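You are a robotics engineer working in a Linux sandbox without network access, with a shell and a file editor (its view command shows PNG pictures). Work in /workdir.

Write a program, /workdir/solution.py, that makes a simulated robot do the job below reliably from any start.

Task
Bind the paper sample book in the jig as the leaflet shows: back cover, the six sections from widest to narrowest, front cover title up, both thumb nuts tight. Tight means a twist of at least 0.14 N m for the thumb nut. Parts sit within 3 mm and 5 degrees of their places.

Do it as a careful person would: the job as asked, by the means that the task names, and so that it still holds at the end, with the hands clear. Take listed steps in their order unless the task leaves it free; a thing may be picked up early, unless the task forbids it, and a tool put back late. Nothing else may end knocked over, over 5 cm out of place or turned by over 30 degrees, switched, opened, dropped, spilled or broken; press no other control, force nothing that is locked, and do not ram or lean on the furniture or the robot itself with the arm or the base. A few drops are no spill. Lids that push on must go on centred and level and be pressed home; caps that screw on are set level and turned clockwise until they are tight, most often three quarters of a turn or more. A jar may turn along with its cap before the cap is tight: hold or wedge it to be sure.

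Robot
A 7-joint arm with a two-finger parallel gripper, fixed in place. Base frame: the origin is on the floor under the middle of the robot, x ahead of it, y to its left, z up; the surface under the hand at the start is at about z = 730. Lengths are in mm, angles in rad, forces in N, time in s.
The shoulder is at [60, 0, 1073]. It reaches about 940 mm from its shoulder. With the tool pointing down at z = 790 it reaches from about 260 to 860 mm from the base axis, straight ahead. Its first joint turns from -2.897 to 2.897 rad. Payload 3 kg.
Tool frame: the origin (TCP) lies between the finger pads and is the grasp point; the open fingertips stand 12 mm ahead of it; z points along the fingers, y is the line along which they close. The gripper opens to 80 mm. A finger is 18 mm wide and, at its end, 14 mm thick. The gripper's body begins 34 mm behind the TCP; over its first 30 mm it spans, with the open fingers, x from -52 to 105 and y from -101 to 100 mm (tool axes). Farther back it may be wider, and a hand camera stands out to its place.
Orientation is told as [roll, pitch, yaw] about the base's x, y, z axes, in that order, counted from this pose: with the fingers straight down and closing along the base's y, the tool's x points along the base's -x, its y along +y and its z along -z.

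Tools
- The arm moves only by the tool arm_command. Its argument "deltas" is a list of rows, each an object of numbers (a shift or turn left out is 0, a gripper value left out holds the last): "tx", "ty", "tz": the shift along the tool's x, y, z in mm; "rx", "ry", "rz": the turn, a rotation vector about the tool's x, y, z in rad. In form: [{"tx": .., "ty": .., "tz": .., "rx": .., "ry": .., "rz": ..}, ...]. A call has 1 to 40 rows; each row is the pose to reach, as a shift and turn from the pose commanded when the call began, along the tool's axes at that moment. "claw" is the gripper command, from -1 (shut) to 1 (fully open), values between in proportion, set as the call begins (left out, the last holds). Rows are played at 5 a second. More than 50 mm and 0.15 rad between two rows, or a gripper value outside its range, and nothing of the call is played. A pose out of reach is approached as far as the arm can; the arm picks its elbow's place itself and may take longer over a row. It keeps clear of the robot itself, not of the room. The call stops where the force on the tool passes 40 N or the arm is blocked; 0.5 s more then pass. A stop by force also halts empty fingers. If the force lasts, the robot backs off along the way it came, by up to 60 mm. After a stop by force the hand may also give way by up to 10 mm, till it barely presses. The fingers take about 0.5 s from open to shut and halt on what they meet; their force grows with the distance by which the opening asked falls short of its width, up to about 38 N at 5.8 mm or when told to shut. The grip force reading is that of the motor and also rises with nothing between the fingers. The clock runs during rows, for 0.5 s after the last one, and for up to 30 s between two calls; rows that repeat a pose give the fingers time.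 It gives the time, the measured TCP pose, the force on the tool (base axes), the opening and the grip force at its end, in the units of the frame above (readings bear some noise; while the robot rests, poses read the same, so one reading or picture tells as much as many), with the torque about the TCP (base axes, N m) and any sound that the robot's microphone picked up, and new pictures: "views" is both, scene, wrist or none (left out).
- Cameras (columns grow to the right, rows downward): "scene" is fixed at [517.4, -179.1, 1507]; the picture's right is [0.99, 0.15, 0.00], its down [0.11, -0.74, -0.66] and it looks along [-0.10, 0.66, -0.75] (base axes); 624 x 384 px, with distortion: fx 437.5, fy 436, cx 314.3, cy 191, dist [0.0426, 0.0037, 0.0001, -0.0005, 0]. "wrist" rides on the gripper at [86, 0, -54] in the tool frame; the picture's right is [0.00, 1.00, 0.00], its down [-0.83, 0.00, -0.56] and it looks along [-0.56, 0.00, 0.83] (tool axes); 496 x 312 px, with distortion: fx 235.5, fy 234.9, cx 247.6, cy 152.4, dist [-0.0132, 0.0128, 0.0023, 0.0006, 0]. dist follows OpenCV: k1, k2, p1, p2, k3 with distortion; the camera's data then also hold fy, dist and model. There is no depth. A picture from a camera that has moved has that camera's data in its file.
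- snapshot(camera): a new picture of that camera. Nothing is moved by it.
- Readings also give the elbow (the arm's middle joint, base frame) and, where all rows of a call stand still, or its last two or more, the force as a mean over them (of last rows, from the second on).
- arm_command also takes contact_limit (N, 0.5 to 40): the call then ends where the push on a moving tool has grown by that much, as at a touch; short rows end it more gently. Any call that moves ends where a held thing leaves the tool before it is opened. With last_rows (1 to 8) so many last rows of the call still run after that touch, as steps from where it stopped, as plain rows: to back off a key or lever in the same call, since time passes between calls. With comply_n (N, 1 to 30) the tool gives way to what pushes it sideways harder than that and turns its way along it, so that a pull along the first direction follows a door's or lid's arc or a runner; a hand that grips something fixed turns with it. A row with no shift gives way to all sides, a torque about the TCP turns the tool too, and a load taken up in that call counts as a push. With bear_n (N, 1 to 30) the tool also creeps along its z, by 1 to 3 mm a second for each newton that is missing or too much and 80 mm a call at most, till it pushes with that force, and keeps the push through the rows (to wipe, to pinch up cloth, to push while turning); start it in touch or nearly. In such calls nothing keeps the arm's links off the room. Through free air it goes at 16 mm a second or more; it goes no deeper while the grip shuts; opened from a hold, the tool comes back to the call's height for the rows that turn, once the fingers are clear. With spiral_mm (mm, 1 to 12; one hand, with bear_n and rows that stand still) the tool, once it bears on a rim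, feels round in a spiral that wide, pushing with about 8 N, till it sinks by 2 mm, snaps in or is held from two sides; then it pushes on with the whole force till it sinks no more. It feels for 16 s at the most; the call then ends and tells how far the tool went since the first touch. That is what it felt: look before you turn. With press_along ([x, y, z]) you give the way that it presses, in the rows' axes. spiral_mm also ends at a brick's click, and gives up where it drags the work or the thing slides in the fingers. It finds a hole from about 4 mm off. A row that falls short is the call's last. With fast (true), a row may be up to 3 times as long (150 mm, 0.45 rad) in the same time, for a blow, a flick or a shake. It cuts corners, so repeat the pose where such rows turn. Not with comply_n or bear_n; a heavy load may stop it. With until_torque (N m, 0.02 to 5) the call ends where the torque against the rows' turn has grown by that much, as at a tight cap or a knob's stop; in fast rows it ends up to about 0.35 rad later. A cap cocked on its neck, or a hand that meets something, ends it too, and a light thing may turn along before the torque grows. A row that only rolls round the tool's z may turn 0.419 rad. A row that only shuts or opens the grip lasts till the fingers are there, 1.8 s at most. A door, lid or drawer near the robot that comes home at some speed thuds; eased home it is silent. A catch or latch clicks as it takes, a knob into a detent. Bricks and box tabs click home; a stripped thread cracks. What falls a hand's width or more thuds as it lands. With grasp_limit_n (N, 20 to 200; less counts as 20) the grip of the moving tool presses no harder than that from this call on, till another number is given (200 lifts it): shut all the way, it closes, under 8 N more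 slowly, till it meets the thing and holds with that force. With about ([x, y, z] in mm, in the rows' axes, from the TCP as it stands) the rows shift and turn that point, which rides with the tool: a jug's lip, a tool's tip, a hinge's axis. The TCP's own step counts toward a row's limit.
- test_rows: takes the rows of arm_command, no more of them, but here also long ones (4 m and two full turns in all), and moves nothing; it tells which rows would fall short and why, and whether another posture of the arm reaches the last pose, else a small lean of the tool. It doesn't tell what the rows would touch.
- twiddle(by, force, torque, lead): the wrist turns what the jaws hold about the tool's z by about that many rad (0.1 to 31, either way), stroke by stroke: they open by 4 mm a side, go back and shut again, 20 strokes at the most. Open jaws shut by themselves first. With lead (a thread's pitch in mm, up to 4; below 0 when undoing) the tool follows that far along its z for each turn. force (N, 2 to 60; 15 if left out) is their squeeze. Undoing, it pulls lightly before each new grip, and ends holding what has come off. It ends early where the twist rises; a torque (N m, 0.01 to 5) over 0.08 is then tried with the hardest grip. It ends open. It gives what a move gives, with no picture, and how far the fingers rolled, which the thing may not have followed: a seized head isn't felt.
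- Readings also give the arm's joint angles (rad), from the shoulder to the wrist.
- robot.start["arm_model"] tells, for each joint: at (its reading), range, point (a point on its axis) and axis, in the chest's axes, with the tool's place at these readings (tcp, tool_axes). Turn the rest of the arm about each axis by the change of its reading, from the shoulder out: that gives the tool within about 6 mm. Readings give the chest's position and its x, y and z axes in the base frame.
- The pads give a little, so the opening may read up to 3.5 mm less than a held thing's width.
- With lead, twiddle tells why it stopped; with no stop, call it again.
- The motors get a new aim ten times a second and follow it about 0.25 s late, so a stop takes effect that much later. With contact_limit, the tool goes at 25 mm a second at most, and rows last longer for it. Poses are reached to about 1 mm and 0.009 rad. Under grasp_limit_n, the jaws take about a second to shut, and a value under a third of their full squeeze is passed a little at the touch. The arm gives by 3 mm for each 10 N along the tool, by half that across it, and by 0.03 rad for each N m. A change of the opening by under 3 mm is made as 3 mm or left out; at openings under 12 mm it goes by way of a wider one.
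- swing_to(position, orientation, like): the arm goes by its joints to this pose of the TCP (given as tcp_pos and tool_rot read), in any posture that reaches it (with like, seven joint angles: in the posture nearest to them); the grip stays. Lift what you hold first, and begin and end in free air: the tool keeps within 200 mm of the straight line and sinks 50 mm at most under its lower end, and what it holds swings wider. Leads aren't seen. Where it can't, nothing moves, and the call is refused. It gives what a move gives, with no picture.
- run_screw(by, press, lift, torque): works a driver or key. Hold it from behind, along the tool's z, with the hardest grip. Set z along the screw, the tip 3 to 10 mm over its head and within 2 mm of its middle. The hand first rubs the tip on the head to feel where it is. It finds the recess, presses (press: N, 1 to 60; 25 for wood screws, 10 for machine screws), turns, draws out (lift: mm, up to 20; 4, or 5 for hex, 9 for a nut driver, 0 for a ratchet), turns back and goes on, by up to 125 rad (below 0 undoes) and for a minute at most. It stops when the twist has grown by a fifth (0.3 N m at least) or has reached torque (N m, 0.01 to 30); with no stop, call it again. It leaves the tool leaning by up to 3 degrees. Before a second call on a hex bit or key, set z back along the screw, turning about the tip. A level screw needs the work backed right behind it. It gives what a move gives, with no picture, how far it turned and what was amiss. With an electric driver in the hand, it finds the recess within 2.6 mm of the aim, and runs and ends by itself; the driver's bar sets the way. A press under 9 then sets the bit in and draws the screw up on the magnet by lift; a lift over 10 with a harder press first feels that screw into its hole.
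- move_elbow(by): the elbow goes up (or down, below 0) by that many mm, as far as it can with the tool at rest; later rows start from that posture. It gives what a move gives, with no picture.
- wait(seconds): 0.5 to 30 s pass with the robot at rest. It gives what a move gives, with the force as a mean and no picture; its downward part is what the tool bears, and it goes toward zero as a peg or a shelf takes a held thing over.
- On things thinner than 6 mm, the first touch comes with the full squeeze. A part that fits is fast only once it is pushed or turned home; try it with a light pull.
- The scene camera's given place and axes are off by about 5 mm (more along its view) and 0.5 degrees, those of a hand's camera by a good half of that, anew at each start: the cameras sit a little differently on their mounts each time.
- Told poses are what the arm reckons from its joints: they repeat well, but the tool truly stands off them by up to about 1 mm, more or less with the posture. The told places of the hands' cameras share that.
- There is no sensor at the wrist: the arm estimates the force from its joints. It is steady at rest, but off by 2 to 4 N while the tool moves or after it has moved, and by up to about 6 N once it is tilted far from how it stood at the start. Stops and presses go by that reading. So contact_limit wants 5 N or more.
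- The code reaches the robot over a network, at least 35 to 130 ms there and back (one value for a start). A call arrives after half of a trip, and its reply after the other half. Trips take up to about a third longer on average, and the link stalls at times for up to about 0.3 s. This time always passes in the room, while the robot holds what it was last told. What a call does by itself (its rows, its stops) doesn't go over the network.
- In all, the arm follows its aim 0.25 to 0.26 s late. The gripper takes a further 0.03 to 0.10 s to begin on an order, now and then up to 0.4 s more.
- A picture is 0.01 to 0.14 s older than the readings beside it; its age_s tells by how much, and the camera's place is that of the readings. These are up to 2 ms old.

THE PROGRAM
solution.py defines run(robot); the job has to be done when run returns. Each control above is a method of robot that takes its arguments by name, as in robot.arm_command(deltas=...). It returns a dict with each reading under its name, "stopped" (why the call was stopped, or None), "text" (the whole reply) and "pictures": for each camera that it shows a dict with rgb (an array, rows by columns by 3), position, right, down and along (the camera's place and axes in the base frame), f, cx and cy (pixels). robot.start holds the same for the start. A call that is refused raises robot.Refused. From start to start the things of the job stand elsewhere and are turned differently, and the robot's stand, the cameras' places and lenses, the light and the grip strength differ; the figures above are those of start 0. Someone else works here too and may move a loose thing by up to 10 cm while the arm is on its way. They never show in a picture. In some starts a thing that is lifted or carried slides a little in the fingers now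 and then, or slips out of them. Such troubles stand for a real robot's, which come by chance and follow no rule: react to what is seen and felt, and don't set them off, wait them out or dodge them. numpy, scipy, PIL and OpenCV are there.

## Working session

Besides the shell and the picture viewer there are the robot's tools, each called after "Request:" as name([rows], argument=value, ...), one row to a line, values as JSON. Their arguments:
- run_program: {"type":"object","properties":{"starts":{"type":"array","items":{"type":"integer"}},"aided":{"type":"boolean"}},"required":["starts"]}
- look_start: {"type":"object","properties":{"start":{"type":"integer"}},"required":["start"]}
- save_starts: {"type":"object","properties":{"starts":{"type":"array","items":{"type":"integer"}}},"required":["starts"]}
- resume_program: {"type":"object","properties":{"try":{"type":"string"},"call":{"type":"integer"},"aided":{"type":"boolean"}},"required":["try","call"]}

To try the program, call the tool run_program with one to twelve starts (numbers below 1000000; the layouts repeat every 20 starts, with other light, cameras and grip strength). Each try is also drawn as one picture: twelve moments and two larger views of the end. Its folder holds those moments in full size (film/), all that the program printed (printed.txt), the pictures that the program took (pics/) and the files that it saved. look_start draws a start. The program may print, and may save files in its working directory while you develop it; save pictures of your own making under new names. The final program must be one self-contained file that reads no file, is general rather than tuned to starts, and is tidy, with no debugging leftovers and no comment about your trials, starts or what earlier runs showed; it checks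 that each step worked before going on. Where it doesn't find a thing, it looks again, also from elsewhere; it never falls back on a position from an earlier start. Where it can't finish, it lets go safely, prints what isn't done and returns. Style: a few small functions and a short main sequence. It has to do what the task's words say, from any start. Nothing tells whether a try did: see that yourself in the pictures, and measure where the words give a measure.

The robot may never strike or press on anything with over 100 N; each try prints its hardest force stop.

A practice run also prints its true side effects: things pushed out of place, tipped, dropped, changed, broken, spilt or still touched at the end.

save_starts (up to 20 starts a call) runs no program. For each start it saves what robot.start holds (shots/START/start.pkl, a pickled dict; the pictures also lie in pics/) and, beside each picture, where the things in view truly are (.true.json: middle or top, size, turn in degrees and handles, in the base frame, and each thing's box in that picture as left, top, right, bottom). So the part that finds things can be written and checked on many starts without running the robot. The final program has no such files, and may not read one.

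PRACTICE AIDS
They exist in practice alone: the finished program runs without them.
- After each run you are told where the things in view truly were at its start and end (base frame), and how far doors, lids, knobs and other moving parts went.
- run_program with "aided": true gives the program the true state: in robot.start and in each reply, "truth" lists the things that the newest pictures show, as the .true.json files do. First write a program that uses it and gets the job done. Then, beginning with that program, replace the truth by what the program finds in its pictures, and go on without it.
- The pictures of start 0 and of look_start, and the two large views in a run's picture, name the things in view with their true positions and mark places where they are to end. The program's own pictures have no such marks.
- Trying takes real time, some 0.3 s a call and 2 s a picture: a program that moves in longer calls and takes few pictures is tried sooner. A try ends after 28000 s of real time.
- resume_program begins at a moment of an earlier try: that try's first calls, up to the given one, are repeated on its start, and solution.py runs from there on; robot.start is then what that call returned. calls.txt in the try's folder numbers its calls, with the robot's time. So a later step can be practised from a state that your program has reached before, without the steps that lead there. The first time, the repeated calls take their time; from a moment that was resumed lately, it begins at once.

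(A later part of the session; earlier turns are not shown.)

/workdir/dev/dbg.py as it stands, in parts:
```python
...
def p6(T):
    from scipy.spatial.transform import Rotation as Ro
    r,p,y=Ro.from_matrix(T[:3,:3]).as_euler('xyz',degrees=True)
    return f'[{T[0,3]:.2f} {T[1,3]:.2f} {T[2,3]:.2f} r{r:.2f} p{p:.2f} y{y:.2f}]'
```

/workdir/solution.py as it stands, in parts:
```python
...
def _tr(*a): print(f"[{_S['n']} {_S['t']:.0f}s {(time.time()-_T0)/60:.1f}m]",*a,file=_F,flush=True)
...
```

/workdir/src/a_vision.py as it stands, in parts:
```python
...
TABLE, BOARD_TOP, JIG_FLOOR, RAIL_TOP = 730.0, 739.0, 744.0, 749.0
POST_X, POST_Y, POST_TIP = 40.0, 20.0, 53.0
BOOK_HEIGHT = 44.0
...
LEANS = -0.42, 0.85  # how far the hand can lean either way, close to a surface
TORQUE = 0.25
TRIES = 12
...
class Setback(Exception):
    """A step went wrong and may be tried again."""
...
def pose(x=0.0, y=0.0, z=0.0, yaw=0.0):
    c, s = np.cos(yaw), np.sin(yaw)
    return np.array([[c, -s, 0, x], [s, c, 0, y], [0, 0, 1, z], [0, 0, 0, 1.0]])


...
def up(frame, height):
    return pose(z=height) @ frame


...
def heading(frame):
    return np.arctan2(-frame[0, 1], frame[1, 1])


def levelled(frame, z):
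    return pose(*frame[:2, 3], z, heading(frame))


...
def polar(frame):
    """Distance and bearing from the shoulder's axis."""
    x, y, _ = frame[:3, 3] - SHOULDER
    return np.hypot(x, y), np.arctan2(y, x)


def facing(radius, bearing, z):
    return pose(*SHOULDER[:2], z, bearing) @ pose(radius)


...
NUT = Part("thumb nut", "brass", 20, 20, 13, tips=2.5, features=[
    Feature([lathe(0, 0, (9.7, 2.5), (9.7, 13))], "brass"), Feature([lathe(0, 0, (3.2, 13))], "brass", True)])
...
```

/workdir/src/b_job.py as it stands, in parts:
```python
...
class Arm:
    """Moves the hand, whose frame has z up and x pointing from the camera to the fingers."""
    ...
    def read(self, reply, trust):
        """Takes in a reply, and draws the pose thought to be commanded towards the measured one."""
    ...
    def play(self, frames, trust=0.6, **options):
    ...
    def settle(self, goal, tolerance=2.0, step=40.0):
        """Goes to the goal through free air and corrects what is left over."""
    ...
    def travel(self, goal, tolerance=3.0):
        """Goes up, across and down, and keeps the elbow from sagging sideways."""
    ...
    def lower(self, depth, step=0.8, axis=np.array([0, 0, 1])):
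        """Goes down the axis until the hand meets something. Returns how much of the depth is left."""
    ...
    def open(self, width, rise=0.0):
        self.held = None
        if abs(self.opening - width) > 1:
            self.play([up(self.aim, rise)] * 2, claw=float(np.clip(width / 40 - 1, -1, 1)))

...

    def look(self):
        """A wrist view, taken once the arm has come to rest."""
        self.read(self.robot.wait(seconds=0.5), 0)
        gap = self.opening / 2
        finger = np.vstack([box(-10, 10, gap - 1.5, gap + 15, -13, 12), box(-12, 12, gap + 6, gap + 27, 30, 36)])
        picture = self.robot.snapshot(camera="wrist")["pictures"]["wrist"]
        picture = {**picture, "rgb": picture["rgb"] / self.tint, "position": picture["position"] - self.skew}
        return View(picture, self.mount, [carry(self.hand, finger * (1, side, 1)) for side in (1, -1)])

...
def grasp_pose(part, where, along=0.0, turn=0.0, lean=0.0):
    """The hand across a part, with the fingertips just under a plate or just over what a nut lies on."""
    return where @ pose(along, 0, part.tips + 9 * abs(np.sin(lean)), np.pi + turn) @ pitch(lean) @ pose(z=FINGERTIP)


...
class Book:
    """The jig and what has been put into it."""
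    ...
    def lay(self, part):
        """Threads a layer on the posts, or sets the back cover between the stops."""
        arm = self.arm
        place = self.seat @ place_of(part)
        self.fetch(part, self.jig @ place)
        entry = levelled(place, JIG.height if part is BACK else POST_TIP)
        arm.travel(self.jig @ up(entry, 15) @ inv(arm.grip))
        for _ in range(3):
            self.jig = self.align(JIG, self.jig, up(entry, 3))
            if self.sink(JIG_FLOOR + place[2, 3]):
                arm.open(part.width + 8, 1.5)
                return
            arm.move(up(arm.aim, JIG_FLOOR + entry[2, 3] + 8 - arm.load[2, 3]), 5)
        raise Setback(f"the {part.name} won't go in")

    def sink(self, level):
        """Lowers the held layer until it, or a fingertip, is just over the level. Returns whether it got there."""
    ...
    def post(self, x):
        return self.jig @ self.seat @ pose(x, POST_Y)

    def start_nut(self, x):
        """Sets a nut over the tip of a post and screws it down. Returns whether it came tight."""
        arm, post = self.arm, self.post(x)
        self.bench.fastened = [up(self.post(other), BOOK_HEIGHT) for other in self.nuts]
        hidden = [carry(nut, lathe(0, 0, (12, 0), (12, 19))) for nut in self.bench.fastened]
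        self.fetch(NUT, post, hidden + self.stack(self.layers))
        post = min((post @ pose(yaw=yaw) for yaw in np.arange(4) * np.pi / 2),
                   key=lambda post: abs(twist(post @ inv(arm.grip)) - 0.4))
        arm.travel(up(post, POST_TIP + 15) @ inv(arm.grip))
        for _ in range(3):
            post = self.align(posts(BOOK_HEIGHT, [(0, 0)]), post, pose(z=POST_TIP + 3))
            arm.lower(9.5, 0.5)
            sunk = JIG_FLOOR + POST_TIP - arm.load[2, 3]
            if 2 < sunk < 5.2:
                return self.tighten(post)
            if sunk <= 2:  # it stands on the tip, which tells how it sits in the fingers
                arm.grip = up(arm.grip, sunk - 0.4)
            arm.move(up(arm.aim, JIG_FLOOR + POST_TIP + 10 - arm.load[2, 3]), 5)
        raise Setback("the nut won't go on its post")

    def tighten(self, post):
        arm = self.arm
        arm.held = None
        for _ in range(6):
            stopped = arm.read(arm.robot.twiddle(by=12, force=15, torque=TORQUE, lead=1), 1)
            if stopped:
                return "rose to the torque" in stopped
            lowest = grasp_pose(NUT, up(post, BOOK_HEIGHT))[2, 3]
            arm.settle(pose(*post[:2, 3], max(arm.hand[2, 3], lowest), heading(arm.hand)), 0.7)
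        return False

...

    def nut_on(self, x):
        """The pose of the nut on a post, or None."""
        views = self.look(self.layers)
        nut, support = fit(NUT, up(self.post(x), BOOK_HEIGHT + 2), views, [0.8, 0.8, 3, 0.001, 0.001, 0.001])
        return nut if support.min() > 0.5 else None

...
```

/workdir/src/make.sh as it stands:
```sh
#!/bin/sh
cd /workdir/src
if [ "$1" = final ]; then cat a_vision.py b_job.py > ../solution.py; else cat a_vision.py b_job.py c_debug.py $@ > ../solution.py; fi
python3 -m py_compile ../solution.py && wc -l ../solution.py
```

```bash
cd /workdir/runs; for d in $(grep -l "rose to the torque" */trace.txt | xargs -n1 dirname); do echo "== $d $(grep -c ' lay ' $d/trace.txt) lays"; grep -E "TRUE thumb nut \([0-9.]+, [0-9.]+, (79[0-9]|80[0-9])|STOP twiddle|lower 9.5" $d/trace.txt | sed -E 's/t the wrist rose to the torque asked for//' | cut -c1-110; done | head -150
```

```text
== 012_start3 8 lays
[408 474s 30.5m]     TRUE thumb nut (478.0, 456.0, 806.0) -117.0 0
[425 647s 55.3m] STOP twiddle the twist a [479.6, 456.2, 803.6] [2.1, 0.6, 0.6] 30.1
[429 650s 55.4m]     TRUE thumb nut (480.0, 456.0, 794.0) -148.0 0
[452 677s 57.2m]     TRUE thumb nut (428.0, 393.0, 807.0) -143.0 1
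[475 855s 77.4m] STOP twiddle the twist a [428.5, 395.6, 804.7] [1.3, 0.5, 0.2] 30.1
[479 858s 77.5m]     TRUE thumb nut (428.0, 395.0, 794.0) -149.0 0
[479 858s 77.5m]     TRUE thumb nut (480.0, 456.0, 794.0) -149.0 0
== 012_start4 10 lays
[488 612s 37.3m]     TRUE thumb nut (303.0, 615.0, 806.0) -177.0 1
[509 794s 63.1m] STOP twiddle the twist a [304.0, 613.7, 803.3] [-0.4, 0.5, -0.1] 30.5
[513 799s 63.3m]     TRUE thumb nut (305.0, 615.0, 794.0) 173.0 0
[532 824s 65.2m]     TRUE thumb nut (363.0, 557.0, 807.0) -79.0 2
[549 1008s 84.6m] STOP twiddle the twist a [360.2, 558.2, 804.9] [0.6, 1.4, -0.3] 30.6
[553 1014s 84.8m]     TRUE thumb nut (360.0, 559.0, 794.0) -98.0 0
[553 1014s 84.8m]     TRUE thumb nut (304.0, 615.0, 794.0) 173.0 0
== 019_start115 8 lays
[469 614s 46.5m]     TRUE thumb nut (342.0, 562.0, 807.0) -89.0 0
[477 624s 48.1m]   -> lower 9.5 0.5 left 3.9 z 808.9
[484 802s 72.6m] STOP twiddle  [342.7, 561.4, 802.2] [-0.2, 0.4, 1.2] 30.1
[490 808s 72.8m]     TRUE thumb nut (342.0, 561.0, 794.0) -107.0 0
[573 955s 79.0m]     TRUE thumb nut (342.0, 561.0, 794.0) -107.0 0
[578 958s 79.3m]     TRUE thumb nut (419.0, 584.0, 806.0) -31.0 0
[580 965s 80.1m]   -> lower 9.5 0.5 left 3.3 z 809.0
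[587 1133s 96.7m] STOP twiddle  [419.7, 583.8, 803.2] [0.7, 0.1, 0.0] 30.4
[592 1140s 96.9m]     TRUE thumb nut (419.0, 583.0, 794.0) -55.0 0
[636 1185s 101.5m]     TRUE thumb nut (342.0, 561.0, 794.0) -111.0 0
== 019_start119 8 lays
[470 594s 46.9m]     TRUE thumb nut (418.0, 561.0, 806.0) -42.0 0
[484 608s 48.7m]   -> lower 9.5 0.5 left 3.4 z 809.7
[494 769s 69.1m] STOP twiddle  [418.5, 560.7, 806.1] [-0.8, 1.3, 1.2] 30.3
[499 774s 69.2m]     TRUE thumb nut (419.0, 561.0, 794.0) -50.0 0
[543 838s 71.9m]     TRUE thumb nut (378.0, 492.0, 807.0) -155.0 0
[544 843s 72.4m]   -> lower 9.5 0.5 left 2.5 z 808.2
[562 1130s 99.1m]     TRUE thumb nut (377.0, 493.0, 794.0) -165.0 0
[562 1130s 99.1m]     TRUE thumb nut (418.0, 562.0, 794.0) -50.0 0
[588 1466s 129.8m]     TRUE thumb nut (377.0, 493.0, 794.0) -173.0 0
[596 1502s 132.8m] STOP twiddle  [377.3, 492.9, 802.3] [-0.1, 1.3, 1.4] 31.3
== 019_start120 10 lays
[464 608s 44.7m]     TRUE thumb nut (393.0, 547.0, 807.0) -40.0 0
[466 614s 46.0m]   -> lower 9.5 0.5 left 3.1 z 808.5
[477 778s 68.1m] STOP twiddle  [393.5, 547.6, 803.8] [1.6, 2.2, 1.5] 30.4
[482 785s 68.3m]     TRUE thumb nut (394.0, 548.0, 794.0) -55.0 0
[507 813s 69.5m]     TRUE thumb nut (443.0, 484.0, 806.0) -78.0 0
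[515 824s 70.6m]   -> lower 9.5 0.5 left 3.1 z 808.7
[522 985s 86.4m] STOP twiddle  [443.0, 484.6, 805.3] [1.0, 1.5, -0.4] 30.4
[527 992s 86.7m]     TRUE thumb nut (443.0, 485.0, 794.0) -94.0 0
[527 992s 86.7m]     TRUE thumb nut (393.0, 547.0, 794.0) -55.0 0
== 019_start127 8 lays
[449 607s 45.2m]     TRUE thumb nut (480.0, 579.0, 806.0) -43.0 0
[451 614s 46.6m]   -> lower 9.5 0.5 left 3.3 z 808.6
[458 781s 68.2m] STOP twiddle  [480.3, 580.5, 802.8] [0.4, 1.0, -0.2] 30.4
[463 785s 68.4m]     TRUE thumb nut (481.0, 579.0, 794.0) -57.0 0
[491 818s 69.8m]     TRUE thumb nut (538.0, 523.0, 807.0) -54.0 0
[506 835s 71.4m]   -> lower 9.5 0.5 left 3.4 z 808.9
[513 1000s 87.8m] STOP twiddle  [537.4, 524.3, 803.3] [0.2, 0.5, -0.1] 30.4
[518 1005s 88.0m]     TRUE thumb nut (537.0, 524.0, 794.0) -73.0 0
[518 1005s 88.0m]     TRUE thumb nut (480.0, 580.0, 794.0) -57.0 0
```

```bash
cd /workdir/src; cp a_vision.py old/a_019.py; cp b_job.py old/b_019.py
python3 - <<'EOF'
import re
s=open('b_job.py').read()
old=s[s.index("    def tighten(self, post):"):s.index("    def nut_on(self, x):")]
new='''    def tighten(self, post, height):
        """Screws a nut down from a height over the book. Returns whether the torque was reached."""
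        arm = self.arm
        arm.held = None
        seated = grasp_pose(NUT, up(post, BOOK_HEIGHT + 0.5))
        for _ in range(int(height / 2) + 2):
            stopped = arm.read(arm.robot.twiddle(by=12, force=30, torque=TORQUE, lead=1), 1)
            arm.settle(pose(*post[:2, 3], max(arm.hand[2, 3], seated[2, 3]), heading(arm.hand)), 0.7)
            if stopped:
                break
        return arm.nip_up(seated) or "rose to the torque" in (stopped or "")

    def retighten(self, nut):
        """Goes on with a nut that is on its post."""
        arm = self.arm
        arm.travel(up(grasp_pose(NUT, nut), 14), 1)
        arm.open(NUT.width + 10)
        if arm.lower(14, 2) > 3:
            raise Setback("the fingers can't get down beside the nut")
        return self.tighten(levelled(nut, JIG_FLOOR), max(0, nut[2, 3] - JIG_FLOOR - BOOK_HEIGHT))

'''
s=s.replace(old,new)
s=s.replace("return self.tighten(post)\n","return self.tighten(post, POST_TIP - sunk - BOOK_HEIGHT + 1)\n")
s=s.replace('''    def look(self):
        """A wrist view''','''    def nip_up(self, hand):
        """Gives a nut a last slow stroke, in which the fingers slip once it is home. Returns whether the torque ended it."""
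        self.settle(facing(*polar(hand), hand[2, 3]) @ pose(yaw=np.pi / 4 + 1.4), 0.7)
        self.play([self.aim] * 3, claw=-1.0, grasp_limit_n=36)
        stopped = self.play([self.aim @ pose(yaw=-0.07 * row) for row in range(1, 31)], 1, until_torque=2 * TORQUE)
        self.open(NUT.width + 12)
        return "torque" in (stopped or "")

    def look(self):
        """A wrist view''')
s=s.replace("if self.sink(JIG_FLOOR + place[2, 3]):","if self.sink(JIG_FLOOR + max(place[2, 3], 1.0)):  # the fingertips stay off the bare jig")
open('b_job.py','w').write(s)
a=open('a_vision.py').read()
a=a.replace("TORQUE = 0.25","TORQUE = 0.2")
open('a_vision.py','w').write(a)
EOF
grep -n "until_torque" -r ../runs/019_start115/solution.py; grep -h "STOP arm_command" ../runs/019_start115/trace.txt | tail -5 | cut -c1-250
cat > verify.py <<'EOF'
def _yaws(arm,hand):
    T=arm.robot.snapshot(camera='wrist').get('truth') or []
    return [(t['yaw'],t['centre'][2]) for t in T if 'nut' in t['name'] and norm(hand[:2,3]-t['centre'][:2])<12]+[t['yaw'] for t in T if 'jig' in t['name']]
_tighten=Book.tighten
def _tighten2(s,post,height):
    _tr('NIP landed',round(height,1),_yaws(s.arm,post)); r=_tighten(s,post,height); _tr('NIP result',r); return r
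Book.tighten=_tighten2
_nip=Arm.nip_up
def _nip2(s,hand):
    _tr('NIP before',_yaws(s,hand)); r=_nip(s,hand); _tr('NIP after 1',r,_yaws(s,hand),p6(s.hand))
    s.settle(facing(*polar(hand), hand[2, 3]) @ pose(yaw=np.pi / 4 + 1.4), 0.7)
    q=s.robot.arm_command(deltas=[{}]*3,claw=-1.0,grasp_limit_n=200)
    s.play([s.aim @ pose(yaw=-0.07 * row) for row in range(1, 31)], 1)
    s.open(32); _tr('NIP after 2',q['grip_force'],_yaws(s,hand))
    return r
Arm.nip_up=_nip2
EOF
./make.sh verify.py; awk 'length>124' a_vision.py b_job.py
```

```text
[510 832s 73.8m] STOP arm_command row 4: the held thing left the tool; the commanded pose is now the mea [252.3, 643.4, 822.1] [1.2, -0.6, 0.4] 0.0
[544 918s 77.4m] STOP arm_command row 9: touch ro [256.7, 646.9, 758.2] [1.1, 0.1, -0.3] 32.0
[545 919s 77.4m] STOP arm_command row 2: touch ro [256.9, 646.9, 758.2] [1.2, 0.2, 0.0] 32.0
[579 963s 79.9m] STOP arm_command row 20: touch r [418.8, 584.6, 809.0] [1.5, -0.7, 0.4] 18.6
[580 965s 80.1m] STOP arm_command row 7: touch ro [418.8, 584.6, 809.0] [1.5, -0.9, 0.5] 18.6
1269 ../solution.py
        """Gives a nut a last slow stroke, in which the fingers slip once it is home. Returns whether the torque ended it."""
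```

```bash
cd /workdir/src; sed -i 's/"""Gives a nut a last slow stroke, in which the fingers slip once it is home. Returns whether the torque ended it."""/"""Gives a nut a last slow stroke; the fingers slip once it is home. Returns whether the torque ended it."""/' b_job.py; ./make.sh verify.py
```

```text
1269 ../solution.py
```

Request:
run_program(starts=[119,120,202,209], aided=true)

```text
start 119: the program ran to its end; ended at 998 s after 544 calls; force stops 0; side effects: none; picture: runs/021_start119/film.png
truly, at the start (base frame, mm): binding jig middle [381.0, 537.0, 739.0], turned -121.0 degrees; back cover middle [108.0, 635.0, 775.0], turned -42.0 degrees; blue paper section middle [570.0, 372.0, 752.0], turned -55.0 degrees; green paper section middle [265.0, 810.0, 752.0], turned -42.0 degrees; yellow paper section middle [165.0, 698.0, 752.0], turned -42.0 degrees; orange paper section middle [450.0, 289.0, 752.0], turned -55.0 degrees; pink paper section middle [636.0, 418.0, 752.0], turned -55.0 degrees; red paper section middle [215.0, 753.0, 752.0], turned -42.0 degrees; front cover middle [507.0, 329.0, 751.0], turned -55.0 degrees; thumb nut middle [263.0, 644.0, 745.0], turned -142.0 degrees; thumb nut middle [471.0, 421.0, 745.0], turned -55.0 degrees; left paper board middle [201.0, 708.0, 739.0], turned -42.0 degrees; right paper board middle [530.0, 369.0, 739.0], turned -55.0 degrees
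truly, at the end (base frame, mm): binding jig middle [380.0, 537.0, 739.0], turned -121.0 degrees; back cover middle [380.0, 537.0, 770.0], turned -121.0 degrees; blue paper section middle [381.0, 536.0, 751.0], turned -121.0 degrees; green paper section middle [383.0, 535.0, 757.0], turned -121.0 degrees; yellow paper section middle [385.0, 534.0, 763.0], turned -121.0 degrees; orange paper section middle [386.0, 533.0, 769.0], turned -121.0 degrees; pink paper section middle [388.0, 533.0, 775.0], turned -122.0 degrees; red paper section middle [390.0, 532.0, 781.0], turned -122.0 degrees; front cover middle [392.0, 531.0, 786.0], turned -121.0 degrees; thumb nut middle [377.0, 493.0, 794.0], turned -170.0 degrees; thumb nut middle [418.0, 561.0, 794.0], turned -51.0 degrees; sample book leaflet middle [555.0, 739.0, 863.0], turned -45.0 degrees; left paper board middle [201.0, 708.0, 739.0], turned -42.0 degrees; right paper board middle [530.0, 369.0, 739.0], turned -55.0 degrees
The book is bound.

start 120: the program ran to its end; ended at 834 s after 476 calls; force stops 0; side effects: none; picture: runs/021_start120/film.png
truly, at the start (base frame, mm): binding jig middle [402.0, 504.0, 739.0], turned 128.0 degrees; back cover middle [134.0, 593.0, 775.0], turned -45.0 degrees; blue paper section middle [597.0, 322.0, 752.0], turned -39.0 degrees; green paper section middle [300.0, 759.0, 752.0], turned -45.0 degrees; yellow paper section middle [194.0, 653.0, 752.0], turned -45.0 degrees; orange paper section middle [505.0, 209.0, 752.0], turned -39.0 degrees; pink paper section middle [648.0, 384.0, 752.0], turned -39.0 degrees; red paper section middle [246.0, 706.0, 752.0], turned -45.0 degrees; front cover middle [549.0, 263.0, 751.0], turned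 -39.0 degrees; thumb nut middle [269.0, 593.0, 745.0], turned -45.0 degrees; thumb nut middle [489.0, 341.0, 745.0], turned -39.0 degrees; right paper board middle [560.0, 309.0, 739.0], turned -39.0 degrees; left paper board middle [230.0, 661.0, 739.0], turned -45.0 degrees; sample book leaflet middle [532.0, 739.0, 863.0], turned -47.0 degrees
truly, at the end (base frame, mm): binding jig middle [402.0, 504.0, 739.0], turned 128.0 degrees; back cover middle [402.0, 504.0, 770.0], turned -52.0 degrees; blue paper section middle [402.0, 505.0, 751.0], turned -52.0 degrees; green paper section middle [404.0, 506.0, 757.0], turned -52.0 degrees; yellow paper section middle [406.0, 506.0, 782.0], turned -54.0 degrees; orange paper section middle [505.0, 209.0, 752.0], turned -39.0 degrees; pink paper section middle [648.0, 384.0, 752.0], turned -39.0 degrees; red paper section middle [230.0, 691.0, 752.0], turned -45.0 degrees; front cover middle [549.0, 263.0, 751.0], turned -39.0 degrees; thumb nut middle [269.0, 593.0, 745.0], turned -45.0 degrees; thumb nut middle [489.0, 341.0, 745.0], turned -39.0 degrees; right paper board middle [560.0, 309.0, 739.0], turned -39.0 degrees; sample book leaflet middle [532.0, 739.0, 863.0], turned -47.0 degrees; left paper board middle [230.0, 661.0, 739.0], turned -45.0 degrees
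Setback: the back cover slipped out of the fingers
Setback: the yellow section slipped out of the fingers
Stopped: the yellow section can't be found. Not done: yellow section, orange section, pink section, red section, front cover, thumb nut, thumb nut.

start 202: the program ran to its end; ended at 1082 s after 579 calls; force stops 0; side effects: none; picture: runs/021_start202/film.png
truly, at the start (base frame, mm): binding jig middle [495.0, 537.0, 739.0], turned -45.0 degrees; back cover middle [226.0, 655.0, 775.0], turned -54.0 degrees; blue paper section middle [692.0, 362.0, 752.0], turned -50.0 degrees; green paper section middle [417.0, 792.0, 752.0], turned -54.0 degrees; yellow paper section middle [295.0, 704.0, 752.0], turned -54.0 degrees; orange paper section middle [580.0, 268.0, 752.0], turned -50.0 degrees; pink paper section middle [754.0, 413.0, 752.0], turned -50.0 degrees; red paper section middle [355.0, 747.0, 752.0], turned -54.0 degrees; front cover middle [634.0, 313.0, 751.0], turned -50.0 degrees; thumb nut middle [373.0, 633.0, 745.0], turned -85.0 degrees; thumb nut middle [589.0, 401.0, 745.0], turned -50.0 degrees; right paper board middle [654.0, 356.0, 739.0], turned -50.0 degrees
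truly, at the end (base frame, mm): binding jig middle [495.0, 537.0, 739.0], turned -45.0 degrees; back cover middle [495.0, 537.0, 770.0], turned -45.0 degrees; blue paper section middle [496.0, 538.0, 751.0], turned -46.0 degrees; green paper section middle [497.0, 540.0, 757.0], turned -46.0 degrees; yellow paper section middle [498.0, 541.0, 763.0], turned -46.0 degrees; orange paper section middle [500.0, 542.0, 769.0], turned -46.0 degrees; pink paper section middle [501.0, 544.0, 775.0], turned -46.0 degrees; red paper section middle [502.0, 545.0, 781.0], turned -46.0 degrees; front cover middle [504.0, 547.0, 786.0], turned -46.0 degrees; thumb nut middle [537.0, 523.0, 794.0], turned -139.0 degrees; thumb nut middle [481.0, 580.0, 794.0], turned -55.0 degrees; left paper board middle [335.0, 710.0, 739.0], turned -53.0 degrees; right paper board middle [653.0, 355.0, 739.0], turned -50.0 degrees; sample book leaflet middle [696.0, 739.0, 863.0], turned -45.0 degrees
Setback: the thumb nut can't be seen where it should be
The book is bound.

start 209: the program ran to its end; ended at 2907 s after 1745 calls; force stops 0; side effects: sb yellow on the floor; picture: runs/021_start209/film.png
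truly, at the start (base frame, mm): binding jig middle [354.0, 608.0, 739.0], turned -45.0 degrees; back cover middle [89.0, 702.0, 775.0], turned -53.0 degrees; blue paper section middle [580.0, 426.0, 752.0], turned -32.0 degrees; green paper section middle [276.0, 845.0, 752.0], turned -53.0 degrees; yellow paper section middle [157.0, 754.0, 752.0], turned -53.0 degrees; orange paper section middle [502.0, 302.0, 752.0], turned -32.0 degrees; pink paper section middle [623.0, 493.0, 752.0], turned -32.0 degrees; red paper section middle [216.0, 799.0, 752.0], turned -53.0 degrees; front cover middle [539.0, 361.0, 751.0], turned -32.0 degrees; thumb nut middle [224.0, 684.0, 745.0], turned -53.0 degrees; thumb nut middle [470.0, 432.0, 745.0], turned -32.0 degrees; right paper board middle [545.0, 408.0, 739.0], turned -32.0 degrees
truly, at the end (base frame, mm): binding jig middle [354.0, 608.0, 739.0], turned -45.0 degrees; back cover middle [354.0, 608.0, 770.0], turned -45.0 degrees; blue paper section middle [355.0, 609.0, 751.0], turned -45.0 degrees; green paper section middle [356.0, 610.0, 757.0], turned -45.0 degrees; orange paper section middle [479.0, 291.0, 752.0], turned -34.0 degrees; pink paper section middle [620.0, 494.0, 752.0], turned -34.0 degrees; red paper section middle [124.0, 728.0, 752.0], turned -55.0 degrees; front cover middle [533.0, 364.0, 751.0], turned -34.0 degrees; thumb nut middle [224.0, 684.0, 745.0], turned -53.0 degrees; thumb nut middle [467.0, 439.0, 745.0], turned -34.0 degrees; sample book leaflet middle [628.0, 725.0, 863.0], turned -45.0 degrees; left paper board middle [194.0, 757.0, 739.0], turned -53.0 degrees; right paper board middle [541.0, 412.0, 739.0], turned -34.0 degrees
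Setback: the fingers missed the yellow section
Setback: the fingers missed the yellow section
Setback: the fingers missed the yellow section
Setback: the fingers missed the yellow section
Setback: the fingers missed the yellow section
Setback: the fingers missed the yellow section
Setback: the fingers missed the yellow section
Setback: there is no room round the yellow section
Setback: the fingertips missed the yellow section
Setback: the yellow section can't be seen where it should be
Setback: the fingertips missed the yellow section
Setback: the fingertips missed the yellow section
Stopped: the yellow section isn't in its place. Not done: yellow section, orange section, pink section, red section, front cover, thumb nut, thumb nut.
```

```bash
cd /workdir/runs; for s in 119 202; do echo == $s; grep -E "NIP|STOP twiddle|TEXT" 021_start$s/trace.txt | sed -E 's/tool_rot[^|]*\|//; s/grip_force[^|]*\|//' | cut -c1-220; done
```

```text
== 119
[442 566s 24.4m] NIP landed 7.2 [(-38.0, 800.0), -121.0]
[443 604s 28.5m] TEXT tcp_pos: [418.6, 561.0, 807.9] |  force: [-0.5, 0.4, 0.6] | gripper_width: 30.6 |  fingers rolled: 12.008 | strokes: 5
[445 651s 33.0m] TEXT tcp_pos: [419.3, 560.8, 805.6] |  force: [-1.0, 1.5, 2.2] | gripper_width: 29.6 |  fingers rolled: 12.008 | strokes: 5
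[449 699s 37.3m] TEXT tcp_pos: [419.1, 561.0, 804.6] |  force: [-0.5, 0.9, 0.6] | gripper_width: 29.6 |  fingers rolled: 12.008 | strokes: 6
[451 715s 39.1m] STOP twiddle t the wrist rose to the torque asked for [418.0, 561.0, 804.4] [-0.3, 1.3, 0.6] 29.6
[451 715s 39.1m] TEXT tcp_pos: [418.0, 561.0, 804.4] |  force: [-0.3, 1.3, 0.6] | gripper_width: 29.6 |  fingers rolled: 1.885 | strokes: 3 | stopped: the twist at the wrist rose to the torque asked for
[453 716s 39.1m] NIP before [(-47.0, 794.0), -121.0]
[458 734s 40.7m] NIP after 1 False [(-50.0, 794.0), -121.0] [418.80 561.10 803.30 r0.00 p-0.17 y61.88]
[463 747s 42.0m] NIP after 2 23.1 [(-50.0, 794.0), -121.0]
[463 747s 42.0m] NIP result True
[516 819s 44.7m] NIP landed 6.9 [(-155.0, 800.0), -121.0]
[517 858s 47.3m] TEXT tcp_pos: [376.5, 491.8, 807.2] |  force: [-0.1, 1.0, 1.3] | gripper_width: 31.3 |  fingers rolled: 12.008 | strokes: 5
[519 906s 50.6m] TEXT tcp_pos: [378.4, 492.5, 805.7] |  force: [-0.7, 1.6, 1.5] | gripper_width: 30.6 |  fingers rolled: 12.008 | strokes: 5
[521 953s 54.0m] TEXT tcp_pos: [377.8, 491.9, 804.1] |  force: [-0.4, 1.1, 0.6] | gripper_width: 29.6 |  fingers rolled: 12.008 | strokes: 6
[523 970s 55.5m] STOP twiddle t the wrist rose to the torque asked for [377.6, 492.1, 803.9] [-1.1, 1.6, 1.0] 29.6
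[523 970s 55.5m] TEXT tcp_pos: [377.6, 492.1, 803.9] |  force: [-1.1, 1.6, 1.0] | gripper_width: 29.6 |  fingers rolled: 2.269 | strokes: 3 | stopped: the twist at the wrist rose to the torque asked for
[525 970s 55.5m] NIP before [(-168.0, 794.0), -121.0]
[530 980s 56.0m] NIP after 1 True [(-168.0, 794.0), -121.0] [376.70 492.30 803.50 r0.00 p0.00 y178.30]
[535 990s 56.9m] NIP after 2 22.5 [(-170.0, 794.0), -121.0]
[535 990s 56.9m] NIP result True
== 202
[434 569s 25.3m] NIP landed 6.8 [(-43.0, 800.0), -45.0]
[435 607s 29.4m] TEXT tcp_pos: [482.0, 579.5, 808.1] |  force: [1.2, -1.5, 1.4] | gripper_width: 31.2 |  fingers rolled: 12.008 | strokes: 5
[438 654s 33.5m] TEXT tcp_pos: [481.4, 579.5, 805.7] |  force: [0.8, -2.2, 0.7] | gripper_width: 31.2 |  fingers rolled: 12.008 | strokes: 5
[440 700s 37.6m] TEXT tcp_pos: [481.2, 579.4, 805.2] |  force: [2.0, -0.3, -0.2] | gripper_width: 30.8 |  fingers rolled: 12.008 | strokes: 5
[442 725s 39.7m] STOP twiddle t the wrist rose to the torque asked for [481.7, 580.0, 805.6] [2.4, -0.6, 0.0] 29.6
[442 725s 39.7m] TEXT tcp_pos: [481.7, 580.0, 805.6] |  force: [2.4, -0.6, 0.0] | gripper_width: 29.6 |  fingers rolled: 1.885 | strokes: 3 | stopped: the twist at the wrist rose to the torque asked for
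[444 725s 39.8m] NIP before [(-53.0, 794.0), -45.0]
[450 740s 41.3m] NIP after 1 False [(-55.0, 794.0), -45.0] [481.00 579.50 802.90 r0.23 p-0.11 y58.67]
[456 754s 42.3m] NIP after 2 23.6 [(-55.0, 794.0), -45.0]
[456 754s 42.3m] NIP result True
[550 890s 47.5m] NIP landed 6.8 [(-124.0, 800.0), -45.0]
[551 928s 50.1m] TEXT tcp_pos: [537.9, 522.6, 807.5] |  force: [1.4, -1.9, 0.0] | gripper_width: 29.6 |  fingers rolled: 12.008 | strokes: 5
[554 977s 53.5m] TEXT tcp_pos: [538.8, 523.1, 805.6] |  force: [-1.1, -1.9, 0.5] | gripper_width: 29.6 |  fingers rolled: 12.008 | strokes: 5
[556 1024s 56.7m] TEXT tcp_pos: [538.4, 523.0, 803.9] |  force: [1.6, -1.1, 0.4] | gripper_width: 29.6 |  fingers rolled: 12.008 | strokes: 5
[558 1049s 58.5m] STOP twiddle t the wrist rose to the torque asked for [537.9, 523.4, 803.9] [-0.2, -1.9, 0.5] 29.6
[558 1049s 58.5m] TEXT tcp_pos: [537.9, 523.4, 803.9] |  force: [-0.2, -1.9, 0.5] | gripper_width: 29.6 |  fingers rolled: 1.92 | strokes: 3 | stopped: the twist at the wrist rose to the torque asked for
[560 1050s 58.5m] NIP before [(-137.0, 794.0), -45.0]
[565 1060s 59.3m] NIP after 1 True [(-138.0, 794.0), -45.0] [537.90 523.10 803.40 r-0.11 p-0.29 y109.66]
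[570 1071s 60.3m] NIP after 2 24.5 [(-139.0, 794.0), -45.0]
[570 1071s 60.3m] NIP result True
```

```bash
cd /workdir/runs; awk '/lay yellow/{f=1} f' 021_start120/trace.txt | cut -c1-200 | head -130
```

```text
[224 337s 15.2m] lay yellow section
[224 337s 15.2m] take yellow section
[224 337s 15.2m] find yellow section
[230 343s 15.4m]   recognise yellow section   2 0.88 [180.55 639.99 748.91 r0.00 p0.08 y-44.98]
[230 343s 15.4m]   -> find yellow section  [180.55 639.99 748.91 r0.00 p0.08 y-44.98]
[230 343s 15.4m]   recognise red section   2 0.93 [230.26 690.59 749.05 r-0.02 p0.01 y-45.04]
[230 343s 15.4m]   recognise thumb nut 0  2 0.99 [269.25 593.35 738.88 r-0.00 p0.00 y0.02]
[230 343s 15.4m] pick yellow section
[235 351s 15.7m]   fit yellow section [180.24 639.94 748.66 r-0.00 p0.15 y-45.09] d [-0.18 -0.25 -0.25 -0.01  0.06 -0.12] [0.88 1.  ]
[238 355s 15.8m]   -> lower 16 2 left -0.6 z 758.9
[239 357s 15.9m]   -> close_on yellow section 47.2 [0.18 0.00 -10.34 r-0.00 p-0.03 y-179.91]
[241 359s 16.0m] ELBOW [0.967, 0.695, 0.452, 1.799, -0.422, 0.742, -0.709] -> [1.105, 0.66, 0.302, 1.808, -0.278, 0.712, -0.796] [153.0, 240.0, 1274.0]
[242 361s 16.1m] align jig
[243 362s 16.1m]   !! in align the yellow section slipped out of the fingers
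[243 362s 16.1m]   !! in lay the yellow section slipped out of the fingers
[243 362s 16.1m] let_go
[244 363s 16.2m] holds yellow section
[248 367s 16.3m]     TRUE yellow paper section (406.0, 506.0, 782.0) -54.0 59
[251 369s 16.4m]   fit jig [402.03 504.28 743.97 r-0.00 p-0.01 y-52.15] d [-0.07  0.03 -0.03 -0.   -0.01  0.01] [0.99]
[251 369s 16.4m]   fit yellow section [405.58 507.05 760.93 r-0.13 p0.29 y-52.12] d [-0.01 -0.49  0.93 -0.13  0.29  0.03] [0.52 0.26]
[251 369s 16.4m]   -> holds yellow section False seat [0.24 0.14 0.00 r0.00 p0.00 y0.38]
[251 369s 16.4m] lay yellow section
[251 369s 16.4m] take yellow section
[251 369s 16.4m] find yellow section
[257 376s 16.6m]   recognise yellow section   2 0.55 False
[257 376s 16.7m]   recognise yellow section  tumbled 2 0.73 [410.16 512.94 775.04 r51.87 p1.04 y-53.03]
[257 376s 16.7m] look_around
[269 398s 17.5m]   recognise yellow section   6 0.55 False
[269 398s 17.7m]   recognise yellow section  tumbled 6 0.55 False
[270 413s 18.1m] ELBOW [0.328, 0.677, 0.667, 1.951, -0.625, 0.728, -2.735] -> [0.588, 0.581, 0.391, 1.972, -0.354, 0.651, -2.904] [240.1, 157.9, 1295.0]
[276 421s 18.4m]   recognise yellow section   2 0.55 False
[276 421s 18.4m]   recognise yellow section  tumbled 2 0.55 False
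[276 421s 18.4m] look_around
[288 440s 19.0m]   recognise yellow section   6 0.55 False
[288 440s 19.0m]   recognise yellow section  tumbled 6 0.55 False
[289 443s 19.0m] ELBOW [0.81, 0.775, 0.623, 1.758, -0.599, 0.806, -2.782] -> [1.075, 0.675, 0.318, 1.784, -0.293, 0.726, -2.958] [159.9, 239.9, 1269.9]
[295 451s 19.3m]   recognise yellow section   2 0.55 False
[295 451s 19.3m]   recognise yellow section  tumbled 2 0.55 False
[295 451s 19.3m] look_around
[299 458s 19.5m] ELBOW [1.808, 0.857, -0.464, 1.513, 0.457, 0.883, 1.304] -> [1.74, 0.831, -0.375, 1.52, 0.368, 0.862, 1.351] [41.9, 285.9, 1228.9]
[308 471s 19.8m]   recognise yellow section   6 0.55 False
[308 471s 19.9m]   recognise yellow section  tumbled 6 0.55 False
[308 471s 19.9m] overview 0.1
[309 473s 19.9m] ELBOW [1.028, 0.843, 0.517, 1.566, -0.51, 0.869, -2.857] -> [1.11, 0.812, 0.41, 1.573, -0.403, 0.841, -2.913] [156.0, 266.0, 1236.0]
[312 481s 20.2m]   -> overview 0.1 [463.12 674.22 730.00 r0.00 p0.00 y-46.96]
[318 488s 20.5m]   recognise yellow section   2 0.55 False
[318 488s 20.5m]   recognise yellow section  tumbled 2 0.55 False
[318 488s 20.5m] look_around
[330 510s 21.4m]   recognise yellow section   6 0.55 False
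[330 510s 21.5m]   recognise yellow section  tumbled 6 0.55 False
[331 522s 21.9m] ELBOW [0.497, 0.817, 0.625, 1.681, -0.602, 0.846, -2.793] -> [0.717, 0.73, 0.36, 1.7, -0.337, 0.775, -2.939] [243.0, 198.1, 1257.1]
[337 532s 22.3m]   recognise yellow section   2 0.55 False
[337 532s 22.3m]   recognise yellow section  tumbled 2 0.55 False
[337 532s 22.3m] look_around
[341 542s 22.7m] ELBOW [1.279, 0.691, -0.473, 1.815, 0.445, 0.744, 1.274] -> [1.154, 0.656, -0.332, 1.822, 0.311, 0.714, 1.356] [188.0, 221.9, 1276.1]
[350 555s 23.1m]   recognise yellow section   6 0.55 False
[350 555s 23.2m]   recognise yellow section  tumbled 6 0.55 False
[351 566s 23.5m] ELBOW [0.328, 0.698, 0.569, 1.855, -0.545, 0.74, -2.794] -> [0.709, 0.607, 0.157, 1.871, -0.145, 0.677, -3.042] [239.0, 170.8, 1286.0]
[357 576s 23.8m]   recognise yellow section   2 0.55 False
[357 576s 23.9m]   recognise yellow section  tumbled 2 0.69 [398.96 502.28 788.96 r10.64 p0.18 y-53.75]
[357 576s 23.9m] look_around
[361 586s 24.1m] ELBOW [1.497, 0.616, -0.548, 1.981, 0.503, 0.681, 1.222] -> [1.421, 0.59, -0.468, 1.986, 0.424, 0.66, 1.271] [132.2, 228.8, 1293.8]
[370 599s 24.5m]   recognise yellow section   6 0.55 False
[370 599s 24.7m]   recognise yellow section  tumbled 6 0.55 False
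[370 599s 24.7m] overview 0.3
[376 622s 25.3m]   -> overview 0.3 [463.12 674.22 730.00 r0.00 p0.00 y-46.96]
[382 629s 25.6m]   recognise yellow section   2 0.55 False
[382 629s 25.6m]   recognise yellow section  tumbled 2 0.67 [398.87 501.78 789.85 r7.05 p0.61 y-53.64]
[382 629s 25.6m] look_around
[392 648s 26.1m] ELBOW [0.468, 0.613, 0.536, 1.983, -0.492, 0.672, -1.225] -> [0.607, 0.571, 0.389, 1.995, -0.354, 0.639, -1.314] [235.0, 160.1, 1298.1]
[395 652s 26.3m]   recognise yellow section   6 0.55 False
[395 652s 26.4m]   recognise yellow section  tumbled 6 0.55 False
[396 667s 26.9m] ELBOW [0.314, 0.639, 0.672, 2.014, -0.611, 0.7, -2.744] -> [0.599, 0.543, 0.377, 2.035, -0.328, 0.623, -2.925] [231.9, 153.9, 1303.9]
[402 676s 27.3m]   recognise yellow section   2 0.55 False
[402 676s 27.3m]   recognise yellow section  tumbled 2 0.55 [410.66 510.46 773.61 r32.35 p0.29 y-53.64]
[402 676s 27.3m] look_around
[414 698s 28.5m]   recognise yellow section   6 0.55 False
[414 698s 28.6m]   recognise yellow section  tumbled 6 0.55 False
[414 698s 28.6m] overview -0.2
[415 712s 28.9m] ELBOW [0.475, 0.609, 0.506, 1.97, -0.459, 0.675, -2.843] -> [0.625, 0.569, 0.349, 1.981, -0.309, 0.642, -2.937] [235.0, 160.9, 1297.0]
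[421 723s 29.2m]   -> overview -0.2 [463.12 674.22 730.00 r0.00 p0.00 y-46.96]
[427 731s 29.5m]   recognise yellow section   2 0.55 False
[427 731s 29.6m]   recognise yellow section  tumbled 2 0.71 [405.56 506.52 781.08 r50.10 p0.62 y-53.55]
[427 731s 29.6m] look_around
[437 749s 30.0m] ELBOW [0.473, 0.627, 0.531, 1.953, -0.49, 0.689, -1.232] -> [0.613, 0.585, 0.384, 1.963, -0.349, 0.654, -1.321] [236.9, 162.0, 1293.9]
[440 753s 30.2m]   recognise yellow section   6 0.55 False
[440 753s 30.3m]   recognise yellow section  tumbled 6 0.55 False
[440 753s 30.3m] overview 0.1
[441 766s 30.7m] ELBOW [0.326, 0.653, 0.66, 1.986, -0.606, 0.709, -2.751] -> [0.59, 0.562, 0.384, 2.007, -0.339, 0.635, -2.918] [237.0, 155.1, 1299.8]
[447 777s 31.1m]   -> overview 0.1 [463.12 674.22 730.00 r0.00 p0.00 y-46.96]
[447 777s 31.1m] overview 0.1
[456 790s 31.6m]   -> overview 0.1 [463.12 674.22 730.00 r0.00 p0.00 y-46.96]
[462 800s 32.1m]   recognise yellow section   2 0.55 False
[462 800s 32.1m]   recognise yellow section  tumbled 2 0.55 False
[462 800s 32.1m] look_around
[472 819s 32.7m] ELBOW [0.387, 0.716, 0.529, 1.799, -0.499, 0.763, -1.251] -> [0.852, 0.63, 0.021, 1.82, -0.017, 0.691, -1.546] [225.1, 190.9, 1280.0]
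[475 823s 32.8m]   recognise yellow section   6 0.55 False
[475 823s 33.0m]   recognise yellow section  tumbled 6 0.55 False
[475 823s 33.0m] let_go
```

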